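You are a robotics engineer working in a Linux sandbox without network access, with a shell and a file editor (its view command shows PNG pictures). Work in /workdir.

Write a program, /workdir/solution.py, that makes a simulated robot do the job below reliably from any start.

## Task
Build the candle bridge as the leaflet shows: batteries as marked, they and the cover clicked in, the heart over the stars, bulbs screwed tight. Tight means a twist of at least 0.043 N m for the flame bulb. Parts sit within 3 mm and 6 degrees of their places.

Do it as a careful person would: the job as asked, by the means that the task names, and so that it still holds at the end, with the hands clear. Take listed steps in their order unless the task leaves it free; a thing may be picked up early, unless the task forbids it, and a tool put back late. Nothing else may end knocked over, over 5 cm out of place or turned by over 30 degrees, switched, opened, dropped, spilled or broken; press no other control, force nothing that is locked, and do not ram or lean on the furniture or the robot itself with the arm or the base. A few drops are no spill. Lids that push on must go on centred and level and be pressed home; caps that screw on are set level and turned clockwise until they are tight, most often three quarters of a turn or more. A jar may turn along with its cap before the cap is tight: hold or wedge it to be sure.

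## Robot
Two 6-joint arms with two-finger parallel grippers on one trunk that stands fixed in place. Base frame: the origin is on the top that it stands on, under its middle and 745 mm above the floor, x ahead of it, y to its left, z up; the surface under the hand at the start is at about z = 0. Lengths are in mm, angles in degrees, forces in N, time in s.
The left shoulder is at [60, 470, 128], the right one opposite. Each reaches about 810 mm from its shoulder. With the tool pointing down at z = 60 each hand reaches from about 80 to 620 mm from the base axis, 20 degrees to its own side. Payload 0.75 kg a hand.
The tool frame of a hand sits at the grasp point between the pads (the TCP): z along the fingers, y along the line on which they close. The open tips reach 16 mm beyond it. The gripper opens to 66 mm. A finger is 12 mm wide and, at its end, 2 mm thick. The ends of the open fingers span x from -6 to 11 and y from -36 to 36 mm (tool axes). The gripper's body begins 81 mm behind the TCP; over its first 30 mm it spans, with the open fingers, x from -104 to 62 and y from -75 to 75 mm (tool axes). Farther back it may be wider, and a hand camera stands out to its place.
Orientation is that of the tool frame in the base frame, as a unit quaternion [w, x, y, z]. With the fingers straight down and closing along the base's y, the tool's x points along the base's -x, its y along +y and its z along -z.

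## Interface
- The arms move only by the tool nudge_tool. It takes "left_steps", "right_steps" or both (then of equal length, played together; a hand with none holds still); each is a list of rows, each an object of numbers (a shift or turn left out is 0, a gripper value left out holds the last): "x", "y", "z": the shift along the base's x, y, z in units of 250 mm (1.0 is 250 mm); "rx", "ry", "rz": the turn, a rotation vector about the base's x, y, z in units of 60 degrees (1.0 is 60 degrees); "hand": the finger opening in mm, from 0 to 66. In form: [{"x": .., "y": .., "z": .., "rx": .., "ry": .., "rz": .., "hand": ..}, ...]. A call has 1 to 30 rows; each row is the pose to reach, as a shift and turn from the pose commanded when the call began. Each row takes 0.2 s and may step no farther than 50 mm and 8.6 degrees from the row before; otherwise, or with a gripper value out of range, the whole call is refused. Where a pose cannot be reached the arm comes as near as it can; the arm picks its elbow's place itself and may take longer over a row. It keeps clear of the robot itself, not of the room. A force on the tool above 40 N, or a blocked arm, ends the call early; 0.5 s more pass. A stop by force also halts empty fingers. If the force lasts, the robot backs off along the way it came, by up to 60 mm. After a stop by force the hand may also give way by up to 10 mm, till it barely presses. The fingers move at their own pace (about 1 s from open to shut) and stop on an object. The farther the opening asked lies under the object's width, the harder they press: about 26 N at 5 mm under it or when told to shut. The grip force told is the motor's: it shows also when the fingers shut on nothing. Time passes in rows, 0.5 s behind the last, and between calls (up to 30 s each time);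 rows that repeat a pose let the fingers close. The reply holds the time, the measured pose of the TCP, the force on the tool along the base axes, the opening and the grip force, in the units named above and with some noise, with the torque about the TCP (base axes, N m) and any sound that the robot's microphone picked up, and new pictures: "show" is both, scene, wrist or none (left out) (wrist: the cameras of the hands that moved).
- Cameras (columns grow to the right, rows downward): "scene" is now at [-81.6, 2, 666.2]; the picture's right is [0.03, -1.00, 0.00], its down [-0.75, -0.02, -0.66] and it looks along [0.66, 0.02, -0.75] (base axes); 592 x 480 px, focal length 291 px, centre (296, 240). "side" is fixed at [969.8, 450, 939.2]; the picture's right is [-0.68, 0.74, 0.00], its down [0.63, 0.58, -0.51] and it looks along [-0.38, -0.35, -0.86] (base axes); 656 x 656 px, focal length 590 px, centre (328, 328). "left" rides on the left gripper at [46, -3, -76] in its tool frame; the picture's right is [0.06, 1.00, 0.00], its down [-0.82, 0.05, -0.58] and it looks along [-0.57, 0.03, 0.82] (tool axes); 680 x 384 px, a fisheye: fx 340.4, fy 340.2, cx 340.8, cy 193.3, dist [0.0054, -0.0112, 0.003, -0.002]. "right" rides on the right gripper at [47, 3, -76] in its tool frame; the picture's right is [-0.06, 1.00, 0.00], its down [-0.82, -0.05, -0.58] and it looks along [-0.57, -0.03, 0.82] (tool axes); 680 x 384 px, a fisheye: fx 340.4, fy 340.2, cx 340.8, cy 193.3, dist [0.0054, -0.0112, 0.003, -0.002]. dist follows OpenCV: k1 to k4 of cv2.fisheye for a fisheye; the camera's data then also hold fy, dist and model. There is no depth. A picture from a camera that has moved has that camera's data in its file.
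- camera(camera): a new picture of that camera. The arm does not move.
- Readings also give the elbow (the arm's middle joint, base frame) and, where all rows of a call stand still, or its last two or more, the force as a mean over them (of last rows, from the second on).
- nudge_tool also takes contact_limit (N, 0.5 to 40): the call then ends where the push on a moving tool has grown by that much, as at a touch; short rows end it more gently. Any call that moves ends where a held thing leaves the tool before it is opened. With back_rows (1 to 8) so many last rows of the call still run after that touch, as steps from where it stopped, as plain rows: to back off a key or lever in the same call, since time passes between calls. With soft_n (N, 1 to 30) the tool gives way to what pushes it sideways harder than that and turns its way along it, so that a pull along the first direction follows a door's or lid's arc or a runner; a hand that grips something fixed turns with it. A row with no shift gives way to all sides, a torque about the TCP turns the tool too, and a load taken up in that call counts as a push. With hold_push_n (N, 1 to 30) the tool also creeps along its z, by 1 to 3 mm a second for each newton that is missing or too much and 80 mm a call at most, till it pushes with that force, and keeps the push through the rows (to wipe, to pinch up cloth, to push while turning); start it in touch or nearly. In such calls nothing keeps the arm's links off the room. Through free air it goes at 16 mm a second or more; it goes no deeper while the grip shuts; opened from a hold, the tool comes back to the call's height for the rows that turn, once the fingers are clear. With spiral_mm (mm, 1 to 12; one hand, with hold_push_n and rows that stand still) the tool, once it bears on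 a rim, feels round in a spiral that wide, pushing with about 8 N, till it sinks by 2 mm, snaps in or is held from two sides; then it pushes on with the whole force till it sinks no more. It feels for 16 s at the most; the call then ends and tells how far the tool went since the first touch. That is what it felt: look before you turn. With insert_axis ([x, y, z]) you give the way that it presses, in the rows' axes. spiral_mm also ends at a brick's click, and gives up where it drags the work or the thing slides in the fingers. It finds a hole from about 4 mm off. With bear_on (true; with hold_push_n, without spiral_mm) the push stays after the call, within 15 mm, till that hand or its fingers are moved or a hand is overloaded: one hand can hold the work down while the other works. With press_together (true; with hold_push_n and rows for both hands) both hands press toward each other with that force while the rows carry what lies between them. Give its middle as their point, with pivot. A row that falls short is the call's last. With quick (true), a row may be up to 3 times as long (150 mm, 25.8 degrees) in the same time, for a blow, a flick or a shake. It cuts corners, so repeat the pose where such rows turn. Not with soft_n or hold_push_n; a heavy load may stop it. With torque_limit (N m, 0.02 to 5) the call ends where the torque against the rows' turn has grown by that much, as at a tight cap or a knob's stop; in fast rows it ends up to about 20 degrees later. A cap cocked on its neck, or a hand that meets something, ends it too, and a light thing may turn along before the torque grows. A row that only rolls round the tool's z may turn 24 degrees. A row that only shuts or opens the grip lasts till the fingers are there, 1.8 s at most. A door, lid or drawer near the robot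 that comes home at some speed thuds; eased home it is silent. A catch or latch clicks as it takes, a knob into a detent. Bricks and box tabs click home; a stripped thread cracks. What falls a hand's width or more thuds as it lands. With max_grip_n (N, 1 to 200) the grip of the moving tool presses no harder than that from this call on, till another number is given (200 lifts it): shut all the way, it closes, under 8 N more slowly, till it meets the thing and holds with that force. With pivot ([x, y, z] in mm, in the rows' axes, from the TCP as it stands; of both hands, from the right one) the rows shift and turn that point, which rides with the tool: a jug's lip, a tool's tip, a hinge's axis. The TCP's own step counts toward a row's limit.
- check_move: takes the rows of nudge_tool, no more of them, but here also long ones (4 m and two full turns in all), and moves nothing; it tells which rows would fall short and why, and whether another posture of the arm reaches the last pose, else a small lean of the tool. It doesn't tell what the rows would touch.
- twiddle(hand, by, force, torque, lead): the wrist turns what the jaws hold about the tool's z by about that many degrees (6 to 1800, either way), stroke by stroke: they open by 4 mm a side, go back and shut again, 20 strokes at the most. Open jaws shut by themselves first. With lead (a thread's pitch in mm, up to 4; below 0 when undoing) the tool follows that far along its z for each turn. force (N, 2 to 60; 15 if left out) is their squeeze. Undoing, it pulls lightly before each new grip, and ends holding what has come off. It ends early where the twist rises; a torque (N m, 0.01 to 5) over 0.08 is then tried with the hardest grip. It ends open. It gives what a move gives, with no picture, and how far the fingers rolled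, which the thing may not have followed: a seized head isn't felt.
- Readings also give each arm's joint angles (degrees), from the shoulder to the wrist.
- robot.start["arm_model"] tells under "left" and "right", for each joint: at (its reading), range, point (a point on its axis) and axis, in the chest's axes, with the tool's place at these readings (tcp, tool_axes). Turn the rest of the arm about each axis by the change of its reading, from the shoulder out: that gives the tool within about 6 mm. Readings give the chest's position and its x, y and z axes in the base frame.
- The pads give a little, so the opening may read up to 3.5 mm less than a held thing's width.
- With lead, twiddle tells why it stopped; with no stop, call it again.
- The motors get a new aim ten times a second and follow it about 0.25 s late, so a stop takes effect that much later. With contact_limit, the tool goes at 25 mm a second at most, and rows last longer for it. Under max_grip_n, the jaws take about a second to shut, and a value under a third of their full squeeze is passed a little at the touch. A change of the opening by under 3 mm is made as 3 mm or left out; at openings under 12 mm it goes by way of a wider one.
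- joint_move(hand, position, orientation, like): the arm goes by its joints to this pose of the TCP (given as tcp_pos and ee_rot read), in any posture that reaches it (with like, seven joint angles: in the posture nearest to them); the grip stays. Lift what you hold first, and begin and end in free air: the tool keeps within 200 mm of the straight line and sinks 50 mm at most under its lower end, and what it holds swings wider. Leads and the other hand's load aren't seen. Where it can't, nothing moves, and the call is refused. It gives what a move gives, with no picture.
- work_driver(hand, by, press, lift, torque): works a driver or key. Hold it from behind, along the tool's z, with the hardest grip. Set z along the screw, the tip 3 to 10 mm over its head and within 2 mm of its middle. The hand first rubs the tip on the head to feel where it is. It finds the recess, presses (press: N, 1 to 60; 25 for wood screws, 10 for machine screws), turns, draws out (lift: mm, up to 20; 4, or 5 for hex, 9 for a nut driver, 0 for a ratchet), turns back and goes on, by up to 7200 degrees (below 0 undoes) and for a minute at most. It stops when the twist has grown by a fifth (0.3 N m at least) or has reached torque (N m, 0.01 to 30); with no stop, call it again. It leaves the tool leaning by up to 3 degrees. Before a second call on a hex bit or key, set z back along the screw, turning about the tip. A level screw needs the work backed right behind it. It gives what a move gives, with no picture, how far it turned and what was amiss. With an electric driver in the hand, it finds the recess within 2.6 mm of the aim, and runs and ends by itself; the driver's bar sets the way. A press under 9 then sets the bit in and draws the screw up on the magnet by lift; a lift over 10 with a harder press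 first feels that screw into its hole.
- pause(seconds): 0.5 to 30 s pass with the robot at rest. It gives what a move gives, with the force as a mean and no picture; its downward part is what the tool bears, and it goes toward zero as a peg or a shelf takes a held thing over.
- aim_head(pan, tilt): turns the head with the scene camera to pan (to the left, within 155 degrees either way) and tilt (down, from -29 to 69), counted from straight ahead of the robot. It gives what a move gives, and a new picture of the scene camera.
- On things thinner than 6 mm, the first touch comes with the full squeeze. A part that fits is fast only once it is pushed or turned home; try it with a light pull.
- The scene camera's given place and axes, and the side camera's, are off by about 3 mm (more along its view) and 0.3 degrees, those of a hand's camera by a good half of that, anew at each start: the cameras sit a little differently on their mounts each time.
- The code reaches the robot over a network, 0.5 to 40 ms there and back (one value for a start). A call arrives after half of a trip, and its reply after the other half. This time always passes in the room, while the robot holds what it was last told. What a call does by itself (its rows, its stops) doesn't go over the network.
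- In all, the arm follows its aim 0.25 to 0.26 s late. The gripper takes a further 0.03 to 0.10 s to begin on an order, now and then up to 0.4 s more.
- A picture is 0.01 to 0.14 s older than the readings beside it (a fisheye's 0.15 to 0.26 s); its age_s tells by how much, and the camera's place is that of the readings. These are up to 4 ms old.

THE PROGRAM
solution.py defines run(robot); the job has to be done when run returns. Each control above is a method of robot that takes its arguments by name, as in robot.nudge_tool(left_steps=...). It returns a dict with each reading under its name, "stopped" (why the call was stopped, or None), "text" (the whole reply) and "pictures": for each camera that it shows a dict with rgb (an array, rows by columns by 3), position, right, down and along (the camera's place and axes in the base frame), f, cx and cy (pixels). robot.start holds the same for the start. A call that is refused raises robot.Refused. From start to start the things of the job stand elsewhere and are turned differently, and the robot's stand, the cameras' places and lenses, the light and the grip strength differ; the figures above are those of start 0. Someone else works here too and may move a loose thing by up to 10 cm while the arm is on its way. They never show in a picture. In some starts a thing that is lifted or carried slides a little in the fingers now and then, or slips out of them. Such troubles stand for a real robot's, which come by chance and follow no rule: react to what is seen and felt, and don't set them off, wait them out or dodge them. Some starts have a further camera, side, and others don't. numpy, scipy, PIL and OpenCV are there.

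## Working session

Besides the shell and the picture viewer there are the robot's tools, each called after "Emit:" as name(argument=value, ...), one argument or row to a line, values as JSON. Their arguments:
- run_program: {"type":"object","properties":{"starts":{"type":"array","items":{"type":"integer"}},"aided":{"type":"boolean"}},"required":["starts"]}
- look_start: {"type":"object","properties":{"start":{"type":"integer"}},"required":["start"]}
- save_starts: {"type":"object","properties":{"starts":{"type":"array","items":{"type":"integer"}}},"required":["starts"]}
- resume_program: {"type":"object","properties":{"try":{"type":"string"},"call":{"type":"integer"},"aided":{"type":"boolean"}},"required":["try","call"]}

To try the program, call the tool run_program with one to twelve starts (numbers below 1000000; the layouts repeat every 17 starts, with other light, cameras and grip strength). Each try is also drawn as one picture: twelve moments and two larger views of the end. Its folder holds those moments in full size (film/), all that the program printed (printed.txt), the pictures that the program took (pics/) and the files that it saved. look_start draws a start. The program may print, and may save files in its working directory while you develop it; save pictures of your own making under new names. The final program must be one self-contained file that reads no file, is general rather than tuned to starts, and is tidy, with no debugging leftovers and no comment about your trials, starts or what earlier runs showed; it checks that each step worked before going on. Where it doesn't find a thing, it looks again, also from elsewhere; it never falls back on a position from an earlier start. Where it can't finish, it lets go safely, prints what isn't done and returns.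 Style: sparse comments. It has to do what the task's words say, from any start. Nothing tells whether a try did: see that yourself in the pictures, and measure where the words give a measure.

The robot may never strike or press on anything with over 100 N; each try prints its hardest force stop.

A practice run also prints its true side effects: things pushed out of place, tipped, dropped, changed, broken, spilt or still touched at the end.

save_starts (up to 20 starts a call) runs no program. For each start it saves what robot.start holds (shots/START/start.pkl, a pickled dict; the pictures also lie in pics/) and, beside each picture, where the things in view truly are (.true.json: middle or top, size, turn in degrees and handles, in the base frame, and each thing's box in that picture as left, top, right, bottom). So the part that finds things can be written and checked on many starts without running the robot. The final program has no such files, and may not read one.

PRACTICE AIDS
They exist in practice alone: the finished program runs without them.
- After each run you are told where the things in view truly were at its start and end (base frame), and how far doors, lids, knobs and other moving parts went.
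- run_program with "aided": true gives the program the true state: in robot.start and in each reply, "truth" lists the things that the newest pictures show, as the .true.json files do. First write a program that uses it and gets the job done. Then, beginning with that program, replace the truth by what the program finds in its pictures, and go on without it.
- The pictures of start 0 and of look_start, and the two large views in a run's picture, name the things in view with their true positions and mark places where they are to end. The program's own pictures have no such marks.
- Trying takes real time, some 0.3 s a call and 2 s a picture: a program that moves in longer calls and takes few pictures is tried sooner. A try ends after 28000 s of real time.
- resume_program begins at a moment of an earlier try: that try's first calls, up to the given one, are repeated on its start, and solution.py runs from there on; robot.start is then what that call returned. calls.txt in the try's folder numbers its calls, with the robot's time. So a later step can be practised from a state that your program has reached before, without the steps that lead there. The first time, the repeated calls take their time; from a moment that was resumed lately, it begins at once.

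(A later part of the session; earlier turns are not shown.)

```bash
cd /workdir && cat src/40_arm.py src/45_bench.py
```

```text
# ---------------------------------------------------------------- arms

UPPER, FORE, HAND, BEND, STRETCH = 305.85, 300., 199.9, 11.227, 600.
JOINT_LOW, JOINT_HIGH = np.array([-120, -70, 14, -170, 8, -171]), np.array([120, 68, 160, 170, 123, 171])
MOUNTS = {'left': at(46.6, -2.65, -76.1) @ turn([-28.06, -26.42, 83.62]),
          'right': at(46.9, 2.45, -76.3) @ turn([-26.9, -28.45, 90.22])}
WANDER = np.array([1.2, 1.2, 1.2, .3, .3, .3])
STILL = np.array([.025, .12, .12, .08, .08, .12])
SOFTNESS = np.array([0, 12., 14., 40., 40., 0]) / 1000
OPEN = 66.
UPPER_ARM = upper_arm_shape()


class Trouble(Exception):
    """A step went wrong in a way that calls for a fresh look."""


def links(q):
    """Frames at the elbow, the wrist and the grasp point, from the shoulder."""
    elbow = turn(Z * q[0]) @ turn(Y * (q[1] + BEND)) @ at(z=UPPER)
    wrist = elbow @ turn(Y * (q[2] - BEND)) @ at(z=FORE)
    return elbow, wrist, wrist @ turn(Z * q[3]) @ turn(Y * q[4]) @ turn(Z * q[5]) @ at(z=HAND)


def joints(T):
    w = carry(T, -Z * HAND)
    d = np.clip(norm(w), 100, UPPER + FORE - .01)
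    shoulder = angle_between(w, Z) - np.arccos((d * d + UPPER ** 2 - FORE ** 2) / (2 * d * UPPER)) / RAD - BEND
    elbow = 180 - np.arccos((UPPER ** 2 + FORE ** 2 - d * d) / (2 * UPPER * FORE)) / RAD + BEND
    M = (turn(Z * heading(w)) @ turn(Y * (shoulder + elbow))).T @ T
    return np.array([heading(w), shoulder, elbow, heading(M[:3, 2]), angle_between(M[:3, 2], Z),
                     heading((-M[2, 0], M[2, 1]))])


def jacobian(q):
    T = links(q)[2]
    return np.array([twist_between(T, links(q + d * 1e-3)[2]) * 1e3 for d in np.eye(6)]).T


def lag(q, way, weight=0.):
    """How far each joint's command must lead it, against weight and friction, when it moves that way."""
    elbow, wrist, tool = (pos(T) @ turn(Z * q[0])[:3, 0] for T in links(q))
    out = (elbow + wrist) / 2
    up = np.array([.17, -.5, .05, .13, .12, .15])
    down = -np.array([.17, .9 + .003 * out, .85, .13, .3, .15])
    return (up + down) / 2 + way * (up - down) / 2 + weight * jacobian(q)[2] * SOFTNESS


def eased(distance, angle, step):
    """Shares of a move that eases in and out, one for each row."""
    n = int(np.ceil(1.5 * max(distance / step, angle / min(6., step / 2), 1)))
    s = np.arange(1, n + 1) / n
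    return s * s * (3 - 2 * s)


def line(A, B, step=30.):
    w = twist_between(A, B)
    return [twisted(A, w * s) for s in eased(norm(w[:3]), norm(w[3:]), step)]


def skin(low, high, gap):
    """Points on the faces of a box."""
    grid = np.stack(np.meshgrid(*[np.linspace(a, b, int((b - a) / gap) + 2) for a, b in zip(low, high)]), -1)
    return grid[((grid == low) | (grid == high)).any(-1)]


BODY = [((-22, -76, -104), (22, 76, -78)), ((22, -13, -97), (63, 13, -75)), ((-106, -30, -148), (-30, 30, -100))]
BODY_POINTS = np.vstack([skin(*box, gap) for box, gap in zip(BODY, (13, 13, 20))])


def hand_shape(opening):
    s = finger_shape(opening).box((-38, -38, -240), (38, 38, -100))
    for box in BODY:
        s.box(*box)
    return s


def hand_points(opening):
    """Points on the hull of the gripper, in the tool frame."""
    slices = np.vstack(finger_shape(opening).corners).reshape(-1, 2, 4, 3)
    rims = np.concatenate([slices, (slices + slices[:, :, [1, 3, 0, 2]]) / 2], 2)
    return np.vstack([BODY_POINTS, np.linspace(rims[:, 0], rims[:, 1], 3, endpoint=False).reshape(-1, 3)])


class Arm:
    """One arm. Poses given to it and taken from it are true ones: it learns its own errors from its camera."""

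    def __init__(self, robot, side):
        self.robot, self.side = robot, side
        start = robot.start
        self.base = at(*np.add(start['arm_model'][side]['point'][1], np.round(start['chest position'])))
        self.mirror = np.array([-1, 1, 1, -1, 1, -1]) if side == 'left' else np.ones(6)
        # Joint offsets, the camera's place on its mount, and a twist for what these leave unexplained nearby.
        self.errors = np.zeros(18)
        self.covariance = np.diag(np.r_[1.5, 1.2, 1.5, 3, 2.5, 2.5, 1.6, 1.6, 1.6, .15, .15, .15, WANDER] ** 2)
        self.q = self.command = self.held = self.stopped = self.view = None
        self.span, self.sounds = 0., []
        self.mounted = False
        self.take(start)
        self.rest()

    # ---- state

    def take(self, reply):
        w, x, y, z = reply[self.side + '_ee_rot']
        T = at(*reply[self.side + '_tcp_pos'])
        T[:3, :3] = Rotation.from_quat([x, y, z, w]).as_matrix()
        q = np.delete(reply[self.side + '_joint angles'], 2) * self.mirror
        sureness = np.array([.5, .5, .5, .9, .9, .9])
        J, miss = jacobian(q) * sureness[:, None], twist_between(self.base @ links(q)[2], T) * sureness
        q = q + np.linalg.solve(J.T @ J + np.eye(6), J.T @ miss)
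        if self.q is not None:
            w = twist_between(links(self.q)[2], links(q)[2])
            keep = np.r_[np.ones(12), np.full(6, np.exp(-(norm(w[:3]) + 2 * norm(w[3:])) / 400))]
            self.errors *= keep
            self.covariance *= np.outer(keep, keep)
            self.covariance[12:, 12:] += np.diag(WANDER ** 2 * (1.01 - keep[12:] ** 2))
        self.q, self.reply, self.opening = q, reply, reply[self.side + '_opening']
        if reply.get('heard'):
            self.sounds.append(reply['heard'])

    def _tool(self, errors):
        return twisted(self.base @ links(self.q + errors[:6])[2], errors[12:])

    def _camera(self, errors):
        return self._tool(errors) @ twisted(MOUNTS[self.side], errors[6:12])

    @property
    def pose(self):
        return self._tool(self.errors)

    @property
    def mount(self):
        return twisted(MOUNTS[self.side], self.errors[6:12])

    @property
    def weight(self):
        return self.held.weight if self.held else 0.

    @property
    def twist(self):
        """The torque with which the roll joint turns clockwise, its own friction included."""
        return -float(self.pose[:3, 2] @ self.reply[self.side + '_torque'])

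    def bearing(self, point):
        return heading(point - pos(self.base))

    def joints_for(self, T):
        return joints(inv(self.base) @ twisted(T, -self.errors[12:])) - self.errors[:6]

    def stretch(self, T):
        """The distance from shoulder to wrist, as the motors would read it, or in truth if that is more."""
        true = norm(carry(T, -Z * HAND) - pos(self.base))
        return max(true, norm(pos(links(self.joints_for(T))[1])))

    def reaches(self, T, spare=0.):
        q = self.joints_for(T)
        return self.stretch(T) <= STRETCH - spare and bool(np.all((q > JOINT_LOW) & (q < JOINT_HIGH)))

    def within(self, T, spare=6.):
        """T, drawn toward the shoulder as far as its height requires."""
        for _ in range(6):
            over = self.stretch(T) - STRETCH + spare
            if over > 0:
                T = shifted(T, unit((pos(self.base) - carry(T, -Z * HAND)) * (1, 1, 0)) * (over + .5))
        return T

    def hull(self, T, opening=None, load=True):
        """Centres and radii of balls that stand for the forearm, the gripper and what it holds."""
        elbow, wrist, _ = (pos(self.base @ frame) for frame in links(joints(inv(self.base) @ T)))
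        arm = np.vstack([np.linspace(elbow, wrist, 8), np.linspace(wrist, carry(T, -Z * 135), 3)[1:]])
        hand = hand_points(self.opening if opening is None else opening)
        if self.held and load:
            hand = np.vstack([hand, carry(self.held.place, np.vstack(self.held.shape.corners))])
        return np.vstack([arm, carry(T, hand)]), np.r_[np.full(len(arm), 38.), np.zeros(len(hand))]

    def elbow_room(self, T, points):
        q = joints(inv(self.base) @ T)
        return UPPER_ARM.gap(carry(inv(self.base @ turn(Z * q[0]) @ turn(Y * q[1])), points)).min()

    # ---- seeing

    def look(self):
        picture = self.robot.camera(camera=self.side)['pictures'][self.side]
        view = View(picture)
        view.pose, self.view = self._camera(self.errors), view
        view.blocker = Shape().add(finger_shape(self.opening), inv(self.mount))
        view.slopes_of_camera = np.array([twist_between(view.pose, self._camera(self.errors + d * 1e-3)) * 1e3
                                          for d in np.eye(18)]).T
        J = view.slopes_of_camera
        view.doubt = np.linalg.cholesky(J @ self.covariance @ J.T + np.diag([.2, .2, .2, .06, .06, .06]) ** 2)
        return view

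    def learn(self, fit):
        """Takes in what a fit has shown about the camera's pose."""
        view = fit.view
        after = np.linalg.inv(np.eye(len(fit.z)) + fit.information)[:6, :6]
        gain = self.covariance @ view.slopes_of_camera.T @ np.linalg.inv(view.doubt.T)
        self.errors = self.errors + gain @ fit.z[:6]
        self.covariance = self.covariance - gain @ (np.eye(6) - after) @ gain.T
        view.pose, view.doubt = self._camera(self.errors), np.zeros((6, 0))
        return view.pose @ inv(fit.camera) @ fit.pose

    def find_fingertips(self):
        """Measures where the camera sits on the hand, from the open fingers in its picture."""
        view = self.look()
        view.pose, view.blocker = self.mount, Shape()
        view.doubt = np.linalg.cholesky(self.covariance[6:12, 6:12])
        fit = Fit(view, fingertip_shape(self.opening), np.eye(4), np.zeros((6, 0)))
        if fit.good(.75):
            view.slopes_of_camera = np.eye(18)[6:12]
            self.learn(fit)
            self.mounted = True

    # ---- moving

    def _rows(self, commands, hand):
        rows, last = [], self.command
        for command in commands:
            w = twist_between(last, command)
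            n = int(np.ceil(max(norm(w[:3]) / 48, norm(w[3:]) / 8.3, 1e-6)))
            rows += [twisted(last, w * (k + 1) / n) for k in range(n)]
            last = command
        for i in range(0, len(rows), 20 if len(rows) > 30 else 30):
            part = rows[i:i + (20 if len(rows) > 30 else 30)]
            steps = [dict(zip(('x', 'y', 'z', 'rx', 'ry', 'rz'),
                              map(float, twist_between(self.command, row) / (250, 250, 250, 60, 60, 60))))
                     for row in part]
            yield part[-1], [dict(step, hand=float(hand)) for step in steps] if hand is not None else steps

    def _lead(self, q, way):
        return self.base @ links(q + lag(q, way, self.weight))[2]

    def rest(self):
        """Lets the arm rest where it is, with no push. This also makes its command known again."""
        self.command = self._lead(self.q, 0)
        x, y, z, w = Rotation.from_matrix(self.command[:3, :3]).as_quat().tolist()
        self.take(self.robot.joint_move(hand=self.side, position=pos(self.command).tolist(), orientation=[w, x, y, z],
                                        like=list(self.reply[self.side + '_joint angles'])))

    def send(self, commands, hand=None, **options):
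        """Plays raw commands; tells whether they ran to their end."""
        for end, steps in self._rows(commands, hand):
            self.take(self.robot.nudge_tool(**{self.side + '_steps': steps}, **options))
            self.stopped = self.reply['stopped']
            if self.stopped:
                self.rest()
            else:
                self.command = end
            if hand is None and self.held and self.opening < self.span - 3:
                raise Trouble(f'the {self.held.kind} slipped out')
            if self.stopped:
                return False
        return True

    def follow(self, poses):
        """Passes through the poses, one a row, each joint led by its lag; the move may end in touch."""
        commands, last, way = [], self.q, np.zeros(6)
        for q in map(self.joints_for, poses):
            moves = abs(q - last) > STILL
            way, last = np.where(moves, np.sign(q - last), way), np.where(moves, q, last)
            commands.append(self._lead(q, way))
        return self.send(commands + commands[-1:] * 2)

    def glide(self, goal, step):
        return self.follow(line(self.pose, goal, step))

    def go(self, goal, step=30.):
        """A straight move through free air."""
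        if not self.glide(goal, step):
            raise Trouble(f'the {self.side} arm was stopped on its way')

    def swing(self, A, B, step):
        """Poses from A to B with all joints turning evenly."""
        a, b = (joints(inv(self.base) @ T) for T in (A, B))
        return [self.base @ links(a + s * (b - a))[2] for s in eased(norm(pos(B) - pos(A)), abs(b - a).max(), step)]

    def settle(self, T, across=.4, upright=1.5, tries=10):
        """Homes in on T through free air; joints that are in place are left idle in their play."""
        goal = self.joints_for(T)
        for _ in range(tries):
            miss = twist_between(self.pose, T)
            if norm(miss[:2]) < across and abs(miss[2]) < upright and norm(miss[3:]) < across + .15:
                return True
            need = goal - self.q
            way = np.sign(need) * (abs(need) > STILL)
            lead = joints(inv(self.base) @ self.command) - self.q
            edge = lag(goal, .85 * way, self.weight)
            lead = edge + way * np.clip(way * (lead - edge), 0, .5)
            if not self.send([self.base @ links(np.where(way, goal, self.q) + lead)[2]] * 3):
                raise Trouble(f'the {self.side} arm was stopped on its way')
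        return False

    def bear(self, T, force, rows=3):
        """Pushes straight down with about that force from T, or falls through to where the push is spent."""
        q = self.joints_for(T)
        way = np.sign(np.linalg.lstsq(jacobian(q), -np.eye(6)[2], rcond=None)[0]) * (0, 1, 1, 0, 1, 0)
        goal = self.base @ links(q + lag(q, way, self.weight - force))[2]
        return self.send(line(self.command, goal, 8.) + [goal] * rows)

    def roll(self, angle):
        """Turns the last joint alone, clockwise for a hand that points down."""
        parts = int(abs(angle) // 90) + 1
        return self.send([self.command @ turn(Z * angle * min(k + 1, parts) / parts) for k in range(parts + 1)])

    def fingers(self, opening, **options):
        self.send([self.command] * 3, opening, **options)
# ---------------------------------------------------------------- the bench: what is where, and how to get there

TIPS = at(-2.5, 0, -17)
TILTS = range(0, 46, 2)
WEIGHTS = {'plinth': 4.5, 'battery': .7, 'cover': .4, 'arch': 1.6}


class Thing:
    """A thing lies free, or rides at its place on a host: another thing or an arm."""

    def __init__(self, kind, shape, pose):
        self.kind, self.shape, self.weight = kind, shape, WEIGHTS.get(kind, 0.)
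        self.host, self.place, self.doubt = None, pose, 6.

    @property
    def pose(self):
        return self.place if self.host is None else self.host.pose @ self.place

    def put(self, host, place, doubt=3.):
        self.host, self.place, self.doubt = host, place, doubt

    def part_of(self, other):
        return self is other or isinstance(self.host, Thing) and self.host.part_of(other)


def vantage(arm, eye, head, down):
    """The tool's pose that puts its camera at a point, looking toward a heading and so far down."""
    T = downward(head, 55 - down)
    return shifted(T, eye - pos(T @ arm.mount))


class Bench:
    def __init__(self, robot):
        self.robot = robot
        self.arms = self.left, self.right = Arm(robot, 'left'), Arm(robot, 'right')
        self.things, self.leaflet = [], None

    def add(self, kind, shape, pose):
        self.things.append(Thing(kind, shape, pose))
        return self.things[-1]

    def other(self, arm):
        return self.right if arm is self.left else self.left

    # ---- getting about

    def obstacles(self, arm, skip, points, within):
        """The solids near some points, but for the arm's own and the skipped things."""
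        room, other = Shape(), self.other(arm)
        if other not in skip:
            room.add(hand_shape(other.opening), other.pose)
        for thing in self.things:
            radius = np.linalg.norm(np.vstack(thing.shape.corners), axis=1).max()
            near = np.linalg.norm(points - pos(thing.pose), axis=1).min() < radius + within
            if near and thing not in skip and thing is not arm.held:
                room.add(thing.shape, thing.pose, edges=False)
        return room

    def rim(self, shift=0.):
        return carry(self.leaflet.pose @ at(y=shift), np.linspace(SHEET, np.roll(SHEET, 1, 0), 40).reshape(-1, 3))

    def clearance(self, arm, poses, skip=(), opening=None, load=True):
        hulls = [arm.hull(T, opening, load) for T in poses]
        room = self.obstacles(arm, skip, np.vstack([points[::3] for points, _ in hulls]), 70)
        room.box((-2000, -2000, -50), (2000, 2000, -4))
        gaps = [(room.gap(points) - radii).min() for points, radii in hulls]
        if self.leaflet and self.leaflet not in skip:
            gaps = np.minimum(gaps, [arm.elbow_room(T, self.rim()) for T in poses])
        return np.array(gaps)

    def choose(self, arm, options, poses, skip=(), opening=None, ease=20, load=False):
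        """The first option for which the arm reaches all of poses(option) with ease and keeps clear."""
        gaps = {}
        for spare, margin in ((ease, 7), (14, 7), (8, 4), (2, 1)):
            for i, option in enumerate(options):
                if all(arm.reaches(T, spare) for T in poses(option)):
                    if i not in gaps:
                        gaps[i] = self.clearance(arm, poses(option), skip, opening, load).min()
                    if gaps[i] >= margin:
                        return option
        raise Trouble(f'the {arm.side} arm finds no posture for it')

    def route(self, arm, goal, margin=22.):
        """A clear way to the goal: direct, or else up, across and down."""
        start = arm.pose
        ends = self.clearance(arm, [start, goal])
        best = -np.inf, None
        for height in (0, *np.arange(min(start[2, 3], goal[2, 3]) + 30, 420, 30)):
            a, b = (arm.within(up(T, height - T[2, 3])) if height > T[2, 3] else T for T in (start, goal))
            poses = arm.swing(a, b, 45)
            poses = (line(start, a, 30) if a is not start else []) + poses + (line(b, goal, 30) if b is not goal else [])
            if not all(arm.reaches(T, -4) for T in poses):
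                continue
            near = [np.array([norm(pos(T) - pos(end)) for T in poses]) for end in (start, goal)]
            need = np.minimum(np.minimum(ends[0] - 1 + .15 * near[0], ends[1] - 1 + .15 * near[1]), margin)
            spare = (self.clearance(arm, poses) - need).min()
            if spare > best[0]:
                best = spare, poses
            if spare >= 0:
                break
        if best[0] < -margin / 2:
            raise Trouble(f'no clear way for the {arm.side} arm')
        return best[1]

    def travel(self, arm, goal):
        if not arm.follow(self.route(arm, goal)):
            raise Trouble(f'the {arm.side} arm was stopped on its way')

    def home(self, arm):
        return at(310, arm.base[1, 3] * 1.08, 300) @ downward(0)

    def park(self, arm):
        if norm(pos(arm.pose) - pos(self.home(arm))) > 30:
            self.travel(arm, self.home(arm))

    # ---- seeing

    def whole(self, thing):
        """The shape of a thing with all that rides on it."""
        shape = Shape()
        for part in self.things:
            if part.part_of(thing):
                shape.add(part.shape, inv(thing.pose) @ part.pose)
        return shape

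    def fit(self, arm, view, shape, pose, give, skip, **options):
        """Fits a shape, minding what else stands in the camera's way."""
        own = view.blocker
        sights = np.linspace(pos(view.pose), pos(pose), 6)
        view.blocker = Shape().add(own).add(self.obstacles(arm, skip, sights, 60), inv(view.pose), edges=False)
        fit = Fit(view, shape, pose, give, **options)
        view.blocker = own
        return fit

    def sight(self, arm, thing, view=None, least=.5):
        """Fits a free thing in the arm's picture; updates its pose and the arm's calibration."""
        view = view or arm.look()
        fit = self.fit(arm, view, self.whole(thing), thing.pose, slack(thing.doubt, .2, .05, thing.doubt / 3),
                       [part for part in self.things if part.part_of(thing)])
        if not fit.good(least, 20):
            return None
        thing.put(None, arm.learn(fit) if fit.k else fit.pose)
        return fit

    def need(self, arm, thing, view=None):
        fit = self.sight(arm, thing, view)
        if fit is None:
            raise Trouble(f'the {thing.kind} is not where it was')
        return fit
```

```bash
cd /workdir && cat src/50_job.py
```

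```text
# ---------------------------------------------------------------- handling

PINCH = np.array([2.5, 0, 12])
PUSHES = (4, 8, 12, 16, 20, 24, 28)


class Hands(Bench):
    def head_view(self, pan=0., tilt=48.):
        return View(self.robot.aim_head(pan=pan, tilt=tilt)['pictures']['scene'])

    def spot(self, kind, shape, view=None):
        """Finds one of the large things with the head camera."""
        colour, height, long, wide, yaws, xs, ys, origin = LARGE[kind]
        for aim in ((0, 48), (0, 40), (15, 55), (-15, 55)):
            view = view or self.head_view(*aim)
            T, cover = scan(view, colour, height, long, wide, yaws, xs, ys)
            fit = Fit(view, shape, T @ at(x=origin), slack(10, 0, 0, 3))
            if cover > .3 and fit.good(.4):
                return fit.pose
            view = None
        raise Trouble(f'the {kind} is not in sight')

    def overlook(self, arm, point, head, away=85.):
        """Holds the open hand over a point."""
        def pose(option):
            return at(*point) @ downward(*option[:2]) @ TIPS @ at(z=-away - option[2])
        options = [(head + swerve, tilt, more) for more in (0, 40, 80) for swerve in (0, -25, 25) for tilt in TILTS[::2]]
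        self.travel(arm, pose(self.choose(arm, options, lambda option: [pose(option)], opening=OPEN)))
        if arm.opening < OPEN - 3:
            arm.fingers(OPEN)

    def locate(self, arm, thing, head):
        top = carry(thing.pose, np.vstack(thing.shape.corners))[:, 2].max()
        self.overlook(arm, np.r_[pos(thing.pose)[:2], top], head, 70)
        fit = self.sight(arm, thing)
        if fit is None:
            self.search(arm, thing)
            self.overlook(arm, np.r_[pos(thing.pose)[:2], top], head, 70)
            fit = self.need(arm, thing)
        return fit

    def search(self, arm, thing):
        if thing.kind not in LARGE:
            raise Trouble(f'the {thing.kind} is not where it was')
        self.park(arm)
        found = self.spot(thing.kind, self.whole(thing))
        thing.put(None, found @ turn(Z * 180 * (abs(wrap(yaw_of(found) - yaw_of(thing.pose))) > 90)), 6.)

    def grasp(self, arm, thing, hold, opening, width, away, squeeze=200, lean=0.):
        """Takes a thing; hold(pose) gives the tool's pose for it."""
        def aim(away=0.):
            return hold(thing.pose) @ at(*PINCH) @ turn(X * lean) @ at(*-PINCH) @ at(z=-away)
        self.travel(arm, aim(away))
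        self.need(arm, thing)
        arm.fingers(opening)
        arm.settle(aim(away), 1., 3.)
        arm.go(aim(4), 12.)
        arm.settle(aim(), .6, 1.2, tries=6)
        arm.fingers(0, max_grip_n=squeeze)
        if not width - 4.5 < arm.opening < width + 2:
            raise Trouble(f'missed the {thing.kind}')
        # The jaws centre and square the thing; what remains of the miss is a slide and a turn between them.
        miss = inv(arm.pose) @ hold(thing.pose)
        slide = np.r_[carry(miss, PINCH) - PINCH, rotvec(miss)] * (1, 0, 1, 0, 1, 0)
        thing.put(arm, twisted(inv(hold(thing.pose)) @ thing.pose, slide, PINCH))
        arm.held, arm.span = thing, arm.opening

    def play(self, arm, sizes=(2, .5, 2, 2, 3, 1.5)):
        """The twists that the held thing may take in the fingers."""
        T = arm.pose
        return lever(pos(arm.held.pose) - carry(T, PINCH)) @ np.kron(np.eye(2), T[:3, :3]) @ np.diag(sizes)

    def inspect(self, arm):
        """A picture in which it is measured how the held thing sits in the fingers."""
        view, thing = arm.look(), arm.held
        fit = Fit(view, thing.shape, thing.pose, self.play(arm), camera=False)
        if not fit.good(.5, 10):
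            fit = Fit(view, thing.shape, thing.pose, 3 * self.play(arm), camera=False)
        if not fit.good(.5, 10):
            raise Trouble(f'the {thing.kind} sits badly in the fingers')
        thing.place = inv(arm.pose) @ fit.pose
        view.blocker.add(thing.shape, inv(view.pose) @ fit.pose, edges=False)
        return view

    def release(self, arm, opening):
        arm.rest()
        arm.held.put(None, arm.held.pose)
        arm.held = None
        arm.fingers(opening)

    def press(self, arm, goal, forces=PUSHES):
        """Pushes down ever harder until something snaps."""
        for force in forces:
            if any('snap' in sound or 'click' in sound for sound in arm.sounds):
                return True
            arm.bear(up(goal, arm.pose[2, 3] - goal[2, 3]), force)
        return any('snap' in sound or 'click' in sound for sound in arm.sounds)

    def withdraw(self, arm):
        """Rises until the hand and its load are clear."""
        arm.rest()
        for _ in range(4):
            if self.clearance(arm, [arm.pose])[0] > 18:
                break
            arm.glide(arm.within(up(arm.pose, 24), 2), 8.)

    def recover(self):
        for arm in self.arms:
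            if arm.held and arm.opening < arm.span - 3:
                arm.held.put(None, level(arm.held.pose), 12.)
                arm.held = None
            if not arm.held and arm.opening < 45:
                arm.fingers(arm.opening + 8)
            self.withdraw(arm)
```

```bash
cd /workdir && cat src/60_steps.py
```

```text
# ---------------------------------------------------------------- the job

ORDER = (4, 0, 3, 1, 2)
PECKS = [(0, 0), (0, 0), (1, 0), (-1, 0), (0, 1), (0, -1), (1, 1), (-1, -1), (1, -1), (-1, 1)]
LEAFLET_SHIFT = 40.
# For each of the parts that go on a post: grip height and reach, opening, width, squeeze, and depths at which to let go.
DRESSING = {'ring': (1.5, TIPS, 48, 36, 15, (62, 50, 35, 22, 12)),
            'sleeve': (40, TIPS, 38, 21.8, 15, (62, 50, 35)),
            'bulb': (BELLY, at(z=-10), 34, 19.4, 10, (LOOSE_DEPTH + 1,))}


class Job(Hands):
    def survey(self):
        for arm in self.arms:
            arm.go(arm.within(up(arm.pose, max(0, 330 - arm.pose[2, 3]))))
            arm.go(self.home(arm), 45.)
            arm.find_fingertips()
        view = self.head_view()
        self.things = []
        self.plinth, *self.trays, self.leaflet = (
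            self.add(kind, shape, self.spot(kind, shape, view)) for kind, shape in (
                ('plinth', plinth_shape()), ('left tray', tray_shape()), ('right tray', tray_shape()),
                ('leaflet', leaflet_shape())))
        left, right = (tray.pose for tray in self.trays)
        self.cells = [self.add('battery', cell_shape(), right @ flat(x, 74, TRAY_Z + 13, 90)) for x in (-25, 45, 115)]
        self.cover = self.add('cover', cover_shape(), right @ flat(0, -10, TRAY_Z + 4, 180))
        self.arch = self.add('arch', arch_shape(), right @ flat(0, -86.5, TRAY_Z + 18.5, 180))
        self.parts = {kind: {post: self.add(kind, shape, left @ at(64 * (n - 2), y, TRAY_Z)) for n, post in enumerate(ORDER)}
                      for kind, shape, y in (('ring', ring_shape(), -75), ('sleeve', sleeve_shape(), 0),
                                             ('bulb', bulb_shape(), 75))}
        self.marks, self.turned = None, dict.fromkeys(ORDER, 0.)
        self.running = {arm.side: [] for arm in self.arms}

    # ---- making room

    def berths(self, shift):
        """Poses along the leaflet's foot at which the plinth fits between the trays."""
        room = Shape().add(tray_shape(), self.trays[0].pose).add(tray_shape(), self.trays[1].pose)
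        outline = skin((-168, -38, 1), (168, 38, 12), 12)
        poses = [self.leaflet.pose @ flat(38 + 13, y - self.leaflet.pose[1, 3], 0, 90) for y in range(-120, 160, 5)]
        return [T for T in poses if room.gap(carry(T, outline)).min() > 10]

    def strain(self, berth, shift):
        """How far the hands would have to tilt for a plinth there, against what each step can bear."""
        rim = self.rim(shift)

        def tilt(arm, x, heights, head=None):
            point = carry(berth, (x, 0, 0))
            for angle in range(0, 60, 2):
                T = at(*point) @ downward(arm.bearing(point) if head is None else head, angle) @ TIPS
                if all(arm.reaches(up(T, z), 10) and arm.elbow_room(up(T, z), rim) > 8 for z in heights):
                    return angle
            return 60
        tops = ARCH_Z + np.array(STEPS) + POST_TALL
        shares = [tilt(self.right, SEATS[2], (15, 50), 90) / 34, tilt(self.right, 0, (130, 158), 90) / 26]
        shares += [tilt(self.left, POSTS[i], (tops[i] - 15, tops[i] + 50), -78) / most for i, most in ((0, 27), (1, 32))]
        shares += [min(tilt(arm, POSTS[i], [tops[i] + 7]) for arm in self.arms) / 10 for i in (1, 2)]
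        return np.linalg.norm(shares, 4)

    def best_berth(self, shift=0.):
        found = [(self.strain(T, shift), T) for T in self.berths(shift)[::2]]
        if not found:
            raise Trouble('no room for the plinth')
        return min(found, key=lambda pair: pair[0])

    def make_room(self):
        """Where the leaflet stands in the way of an arm, slides it a little toward the middle."""
        leaflet = self.leaflet
        side = np.sign(leaflet.pose[1, 3] - 45)
        if self.best_berth()[0] < self.best_berth(-side * LEAFLET_SHIFT)[0] + .12:
            return
        arm = self.left if side > 0 else self.right
        self.park(self.other(arm))
        self.travel(arm, vantage(arm, carry(leaflet.pose, (90, side * 90, 400)), -side * 160, 55))
        self.sight(arm, leaflet)
        hold = leaflet.pose @ at(SHEET[2, 0], side * 70, SHEET[2, 2]) @ turn(-Y * 30) @ downward(-side * 90)
        hold = hold @ at(z=20) @ TIPS
        self.travel(arm, hold @ at(z=-55))
        arm.go(hold, 12.)
        arm.settle(hold, 1., 2.)
        arm.fingers(0, max_grip_n=12)
        arm.glide(shifted(hold, leaflet.pose[:3, 1] * -side * LEAFLET_SHIFT), 5.)
        arm.fingers(50)
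        arm.go(arm.pose @ at(z=-55), 15.)
        leaflet.put(None, leaflet.pose @ at(y=-side * LEAFLET_SHIFT))
        self.park(arm)
        leaflet.put(None, self.spot('leaflet', leaflet.shape))

    def carry_plinth(self):
        arm, plinth = self.left, self.plinth
        berth = self.best_berth()[1]

        def handle(T, tilt):
            return level(T) @ at(0, -33.1, 35) @ downward(180, tilt) @ at(-2.5)
        if arm.held is not plinth:
            self.locate(arm, plinth, yaw_of(plinth.pose) - 180)
            tilt = self.choose(arm, TILTS, lambda t: [up(handle(T, t), z) for T in (plinth.pose, berth) for z in (0, 25)],
                               [plinth], 26, ease=45)
            self.grasp(arm, plinth, lambda T: handle(T, tilt), 26, 9.8, 35)
            arm.go(up(arm.pose, 24), 6.)
        self.inspect(arm)
        arm.go(up(berth, 24) @ inv(plinth.place), 12.)
        self.inspect(arm)
        arm.glide(berth @ inv(plinth.place), 6.)
        self.release(arm, 26)
        plinth.put(None, berth, 6.)
        arm.go(arm.pose @ at(z=-40), 15.)
        self.locate(arm, plinth, -90)
        if norm(pos(plinth.pose) - pos(berth)) > 10:
            raise Trouble('the plinth is off its berth')
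        self.park(arm)

    # ---- batteries, cover and arch

    def fit_cell(self, cell, seat):
        arm, plinth = self.right, self.plinth
        place = at(SEATS[seat], 0, SEAT_Z)

        def hold(T, tilt):
            return level(T) @ downward(0, tilt) @ at(-2.5, 0, -11)

        def goal():
            return plinth.pose @ place @ inv(cell.place)
        if arm.held is not cell:
            self.locate(arm, cell, yaw_of(cell.pose))
            tilt = self.choose(arm, TILTS, lambda t: [up(hold(plinth.pose @ place, t), z) for z in (0, 34)],
                               [plinth, *self.cells], 26)
            self.grasp(arm, cell, lambda T: hold(T, tilt), 42, 26, 35)
            arm.go(up(arm.pose, 35), 15.)
        self.travel(arm, arm.within(up(goal(), 35) @ at(z=-45)))
        self.need(arm, plinth, self.inspect(arm))
        arm.go(up(goal(), 36), 15.)
        self.need(arm, plinth, self.inspect(arm))
        arm.settle(up(goal(), 30))
        arm.sounds.clear()
        arm.glide(up(goal(), 6), 6.)
        snapped = self.press(arm, goal())
        if not snapped or cell.pose[2, 3] > SEAT_Z + 5:
            raise Trouble('the battery did not click in')
        self.release(arm, 29)
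        cell.put(plinth, place)
        arm.go(arm.pose @ at(z=-45), 10.)

    def observe(self, stand):
        """Brings the left hand's camera to a stand (along, aside, up) by the plinth, looking at it."""
        eye, T = self.left, self.plinth.pose
        point = carry(T, stand)
        pose = vantage(eye, point, heading(carry(T, (20, 0, 0)) - point), 42)
        if norm(pos(pose) - pos(eye.pose)) > 8:
            self.travel(eye, pose)

    def watch(self, give):
        """Measures with the left camera how the right hand's load lies to the plinth; returns the doubt that is left."""
        eye, thing, plinth = self.left, self.right.held, self.plinth
        view = eye.look()
        host = self.fit(eye, view, self.whole(plinth), plinth.pose, slack(1.5, .2, .05, .4),
                        [part for part in self.things if part.part_of(plinth)])
        if not host.good(.45, 40):
            raise Trouble('the plinth is not where it was')
        view.pose = plinth.pose @ inv(host.pose) @ host.camera
        sight = pos(thing.pose) - pos(view.pose)
        blur = np.c_[lever(pos(thing.pose) - pos(plinth.pose)) @ host.spread(), np.r_[.008 * sight, 0, 0, 0]]
        fit = self.fit(eye, view, thing.shape, thing.pose, np.c_[give, blur], [thing], camera=False)
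        if not fit.good(.45, 30):
            raise Trouble(f'the {thing.kind} sits badly in the fingers')
        k = give.shape[1]
        thing.place = inv(self.right.pose) @ twisted(thing.pose, give @ fit.z[:k])
        left = give @ np.linalg.inv(fit.information + np.eye(len(fit.z)))[:k, :k] @ give.T
        return np.linalg.cholesky(left + np.diag([.4, .4, .4, .15, .15, .15]) ** 2)

    def align(self, place, height, stands):
        """Hovers with the right hand's load over its place on the plinth, guided by the left camera."""
        arm, thing = self.right, self.right.held

        def goal():
            return self.plinth.pose @ place @ inv(thing.place)
        give = np.diag([2.5, 2.5, 2.5, 1.5, 1.5, 1.5])
        for stand in stands:
            self.observe(stand)
            give = self.watch(give)
        for _ in range(3):
            miss = twist_between(arm.pose, up(goal(), height))
            arm.go(up(goal(), height), 6.)
            arm.settle(up(goal(), height), .3)
            if norm(miss[:2]) < 1.5 and abs(miss[5]) < .5:
                break
            give = self.watch(give)
        return goal()

    def fit_cover(self):
        arm, plinth, cover = self.right, self.plinth, self.cover
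        place = at(z=PLINTH_TOP)

        def hold(T, tilt, lean=0.):
            return level(T) @ at(z=5.5) @ downward(0, tilt) @ TIPS @ at(*PINCH) @ turn(X * lean) @ at(*-PINCH)
        if arm.held is not cover:
            cover.shape = cover_shape()
            self.locate(arm, cover, yaw_of(cover.pose))
            tilt = self.choose(arm, TILTS, lambda t: [up(hold(plinth.pose @ place, t), z) for z in (0, 24)],
                               [plinth, *self.cells], 12)
            lean = self.choose(arm, (0, -6, 6, -9, 9, -12, 12, -15, 15),
                               lambda a: [hold(cover.pose, tilt, a) @ at(z=-d) for d in (0, 30)], [cover], 30)
            self.grasp(arm, cover, lambda T: hold(T, tilt), 30, 12, 30, lean=lean)
            cover.shape = cover_shape(ANY)
            arm.go(arm.pose @ at(z=-40), 15.)
        self.inspect(arm)
        self.travel(arm, up(plinth.pose @ place, 22) @ inv(cover.place))
        goal = self.align(place, 12, [(150, -170, 230), (250, -40, 245)])
        arm.sounds.clear()
        arm.glide(up(goal, 3), 4.)
        if not self.press(arm, goal, (2, *PUSHES)):
            raise Trouble('the cover did not click in')
        self.release(arm, 30)
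        cover.put(plinth, place)
        arm.go(arm.pose @ at(z=-45), 10.)

    def fit_arch(self):
        arm, plinth, arch = self.right, self.plinth, self.arch
        place = at(z=ARCH_Z)

        def hold(T, tilt):
            return level(T) @ at(z=87) @ downward(0, tilt) @ TIPS
        if arm.held is not arch:
            self.locate(arm, arch, yaw_of(arch.pose))
            tilt = self.choose(arm, TILTS, lambda t: [up(hold(plinth.pose @ place, t), z) for z in (0, 30)], [arch], 24)
            self.grasp(arm, arch, lambda T: hold(T, tilt), 44, 24, 45)
            arm.go(up(arm.pose, 32), 10.)
        self.travel(arm, up(plinth.pose @ place, 30) @ inv(arch.place))
        for aside, spin in PECKS:
            goal = self.align(place @ flat(0, .9 * aside, 0, .4 * spin), TENON + 6, [(260, -55, 250)])
            arm.glide(up(goal, TENON - 9), 3.)
            if arch.pose[2, 3] < ARCH_Z + TENON - 5:
                break
            arm.go(up(goal, TENON + 6), 6.)
        else:
            raise Trouble('the tenons did not enter')
        arm.glide(goal, 3.)
        for force in PUSHES[:4]:
            arm.bear(up(goal, arm.pose[2, 3] - goal[2, 3]), force)
            if arch.pose[2, 3] < ARCH_Z + 2.5:
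                break
        self.release(arm, 44)
        arch.put(plinth, place)
        arm.go(arm.within(arm.pose @ at(z=-100)), 15.)
        self.park(arm)

    # ---- rings, sleeves and bulbs

    def post(self, i):
        """The top of a post."""
        return self.arch.pose @ at(POSTS[i], 0, STEPS[i] + POST_TALL)

    def find_post(self, arm, i, view):
        self.need(arm, self.plinth, view)
        fit = self.fit(arm, view, post_shape(), self.post(i) @ at(z=-POST_TALL), slack(1., .3, .2, 0), [self.arch],
                       camera=False)
        return fit.pose @ at(z=POST_TALL) if fit.good(.5, 10) else self.post(i)

    def peer(self, arm, i, poses, head):
        """The pose, shifted as little as may be from one of these, from which a post's top shows past the load."""
        socket = carry(self.post(i), skin((-10, -10, -14), (10, 10, 2), 5))
        shifts = [turn(Z * head)[:3, :3] @ (ahead, aside, 0) for ahead in range(-56, 33, 8) for aside in range(-32, 33, 8)]
        options = [(arm.view.clear(carry(inv(shifted(T, shift) @ arm.mount), socket)).mean() - norm(shift) / 200,
                    shifted(T, shift)) for T in poses for shift in shifts if arm.reaches(shifted(T, shift), 2)]
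        options.sort(key=lambda option: -option[0])
        return self.choose(arm, [T for _, T in options[:40]], lambda T: [T], ease=14, load=True)

    def dress(self, kind, i):
        arm, part = self.left, self.parts[kind][i]
        grip, reach, opening, width, squeeze, depths = DRESSING[kind]
        bearing = arm.bearing(pos(self.post(i)))
        heads = sorted(range(-110, -5, 8), key=lambda head: abs(head - (bearing - 90) / 2))
        own = [self.parts[k][i] for k in DRESSING]

        def hold(T, head, tilt):
            return at(*pos(T)) @ at(z=grip) @ downward(head, tilt) @ reach

        def over(top, head, height):
            T = upright(downward(head, tilt_of(part.place)) @ part.place)
            return at(*(pos(top) + Z * height - pos(T))) @ T @ inv(part.place)

        def passes(pose, head):
            return [shifted(pose(18), turn(Z * head)[:3, 0] * 12), pose(4), pose(-depths[-1])]
        if arm.held is not part:
            self.locate(arm, part, 0)
            _, tilt = self.choose(arm, [(head, tilt) for tilt in TILTS for head in heads],
                                  lambda o: passes(lambda z: up(hold(self.post(i), *o), z), o[0]), own, width + 6)
            head = self.choose(arm, (0, -15, 15, -30, 30, -45, 45, -60, 60, -90, 90),
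                               lambda h: [hold(part.pose, h, tilt) @ at(z=-d) for d in (0, 35)], [part], opening)
            self.grasp(arm, part, lambda T: hold(T, head, tilt), opening, width, 35, squeeze)
            arm.go(up(arm.pose, 30), 15.)
            self.inspect(arm)
        head = self.choose(arm, heads, lambda h: passes(lambda z: over(self.post(i), h, z), h), own, width + 6)
        self.travel(arm, self.peer(arm, i, [over(self.post(i), head, z) for z in (50, 60)], head))
        self.sight(arm, self.plinth, self.inspect(arm))
        for peck in PECKS:
            self.travel(arm, self.peer(arm, i, [over(self.post(i), head, z) for z in (12, 20)], head))
            top = shifted(self.find_post(arm, i, self.inspect(arm)), np.r_[peck, 0])
            arm.go(over(top, head, 6), 8.)
            arm.settle(over(top, head, 5), .3)
            arm.glide(over(top, head, -7), 2.5)
            if part.pose[2, 3] < top[2, 3] - 3.5:
                break
            arm.go(over(top, head, 8), 6.)
        else:
            raise Trouble(f'the {kind} did not go on')
        depth = self.choose(arm, depths, lambda d: [over(top, head, -d)], own, width + 6)
        arm.glide(over(top, head, -depth), 6.)
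        self.release(arm, width + 7)
        height = {'ring': 0, 'sleeve': RING_FLOOR, 'bulb': POST_TALL - LOOSE_DEPTH}[kind]
        part.put(self.arch, at(POSTS[i], 0, STEPS[i] + height))
        self.withdraw(arm)

    def stroke_for(self, arm, i, tilt):
        """The longest run of headings through which the hand can roll round a bulb at that tilt."""
        belly, toward = carry(self.parts['bulb'][i].pose, Z * BELLY), arm.bearing(pos(self.post(i)))
        own = [self.parts[kind][i] for kind in DRESSING] + [self.other(arm)]
        best, run = [], []
        for off in range(160, -161, -10):
            T = at(*belly) @ downward(toward + off, tilt, toward) @ at(z=-10)
            free = (tilt * abs(np.sin(off * RAD)) < 6.5 and arm.reaches(T, 7)
                    and self.clearance(arm, [T], own, 28)[0] > 4)
            run = run + [toward + off] if free else []
            best = max(best, run, key=len)
        return best

    def screw(self, i):
        bulb = self.parts['bulb'][i]
        for tilt, arm in ((tilt, arm) for tilt in range(0, 20, 2) for arm in self.arms):
            heads = self.stroke_for(arm, i, tilt)
            if len(heads) > 4:
                break
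        else:
            raise Trouble('no arm reaches the bulb')
        self.park(self.other(arm))
        toward, running = arm.bearing(pos(self.post(i))), self.running[arm.side]

        def hold(T, head=heads[0]):
            return at(*carry(T, Z * BELLY)) @ downward(head, tilt, toward) @ at(z=-10)

        def seen():
            view = arm.look()
            self.sight(arm, self.plinth, view)
            fit = Fit(view, bulb.shape, bulb.pose, slack(1.5, 1.5, 1.5, 0), camera=False)
            if not fit.good(.5, 15):
                raise Trouble('the bulb is not in its socket')
            return fit.pose
        middle = heads[len(heads) // 2]
        self.overlook(arm, carry(bulb.pose, Z * 50), toward, 25)
        T = seen()
        arm.fingers(30)
        self.travel(arm, arm.within(up(hold(T, middle), 42)))
        arm.go(hold(T, middle), 10.)
        arm.roll(middle - heads[0])
        squeeze = 10
        while self.turned[i] < 2200:
            arm.settle(hold(seen()), .35, 1.)
            arm.fingers(0, max_grip_n=squeeze)
            if not 15 < arm.opening < 21:
                raise Trouble('missed the bulb')
            arm.bear(arm.pose, 2)
            rolled, tight = 0, False
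            while rolled + 20 <= heads[0] - heads[-1] and not tight:
                stride = min(60 if self.turned[i] + rolled < 900 else 20, heads[0] - heads[-1] - rolled)
                arm.roll(stride)
                rolled += stride
                usual = np.median(running + [.04] * 3)
                twists = [arm.twist]
                while twists[0] > usual + .045 and len(twists) < 5:
                    arm.roll(2.5)
                    rolled += 2.5
                    twists.append(arm.twist)
                tight = len(twists) > 1 and np.mean(twists[1:]) > usual + .05
                running.append(twists[0])
            self.turned[i] += rolled
            bulb.place[2, 3] = STEPS[i] + POST_TALL - np.interp(self.turned[i], (0, 1080), (LOOSE_DEPTH, TIGHT_DEPTH))
            arm.rest()
            arm.fingers(28)
            if tight:
                self.withdraw(arm)
                return
            arm.roll(-rolled)
            squeeze += 2 * (self.turned[i] > 1350)
        raise Trouble('the bulb does not come tight')

    # ---- the whole

    def steps(self):
        yield 'survey', self.survey
        yield 'making room', self.make_room
        yield 'plinth', self.carry_plinth
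        for seat, cell in enumerate(self.cells):
            yield f'battery {seat + 1}', partial(self.fit_cell, cell, seat)
        yield 'cover', self.fit_cover
        yield 'arch', self.fit_arch
        for kind in DRESSING:
            for i in ORDER:
                yield f'{kind} {i + 1}', partial(self.dress, kind, i)
                if kind == 'bulb':
                    yield f'tightening bulb {i + 1}', partial(self.screw, i)
        for arm in self.arms:
            yield 'clearing the hands', partial(self.park, arm)

    def attempt(self, name, step):
        for _ in range(6):
            try:
                step()
                return True
            except (Trouble, self.robot.Refused) as trouble:
                print(f'{name}: {trouble}')
                self.recover()
        return False


def tilt_of(place):
    """The tilt at which a hand holds a round part upright."""
    axis = place[:3, 2]
    return np.degrees(np.arctan2(-axis[0], -axis[2]))


def run(robot):
    job = Job(robot)
    for name, step in job.steps():
        if not job.attempt(name, step):
            print(f'not done: {name} and all after it')
            return
    print('the candle bridge is built')
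```

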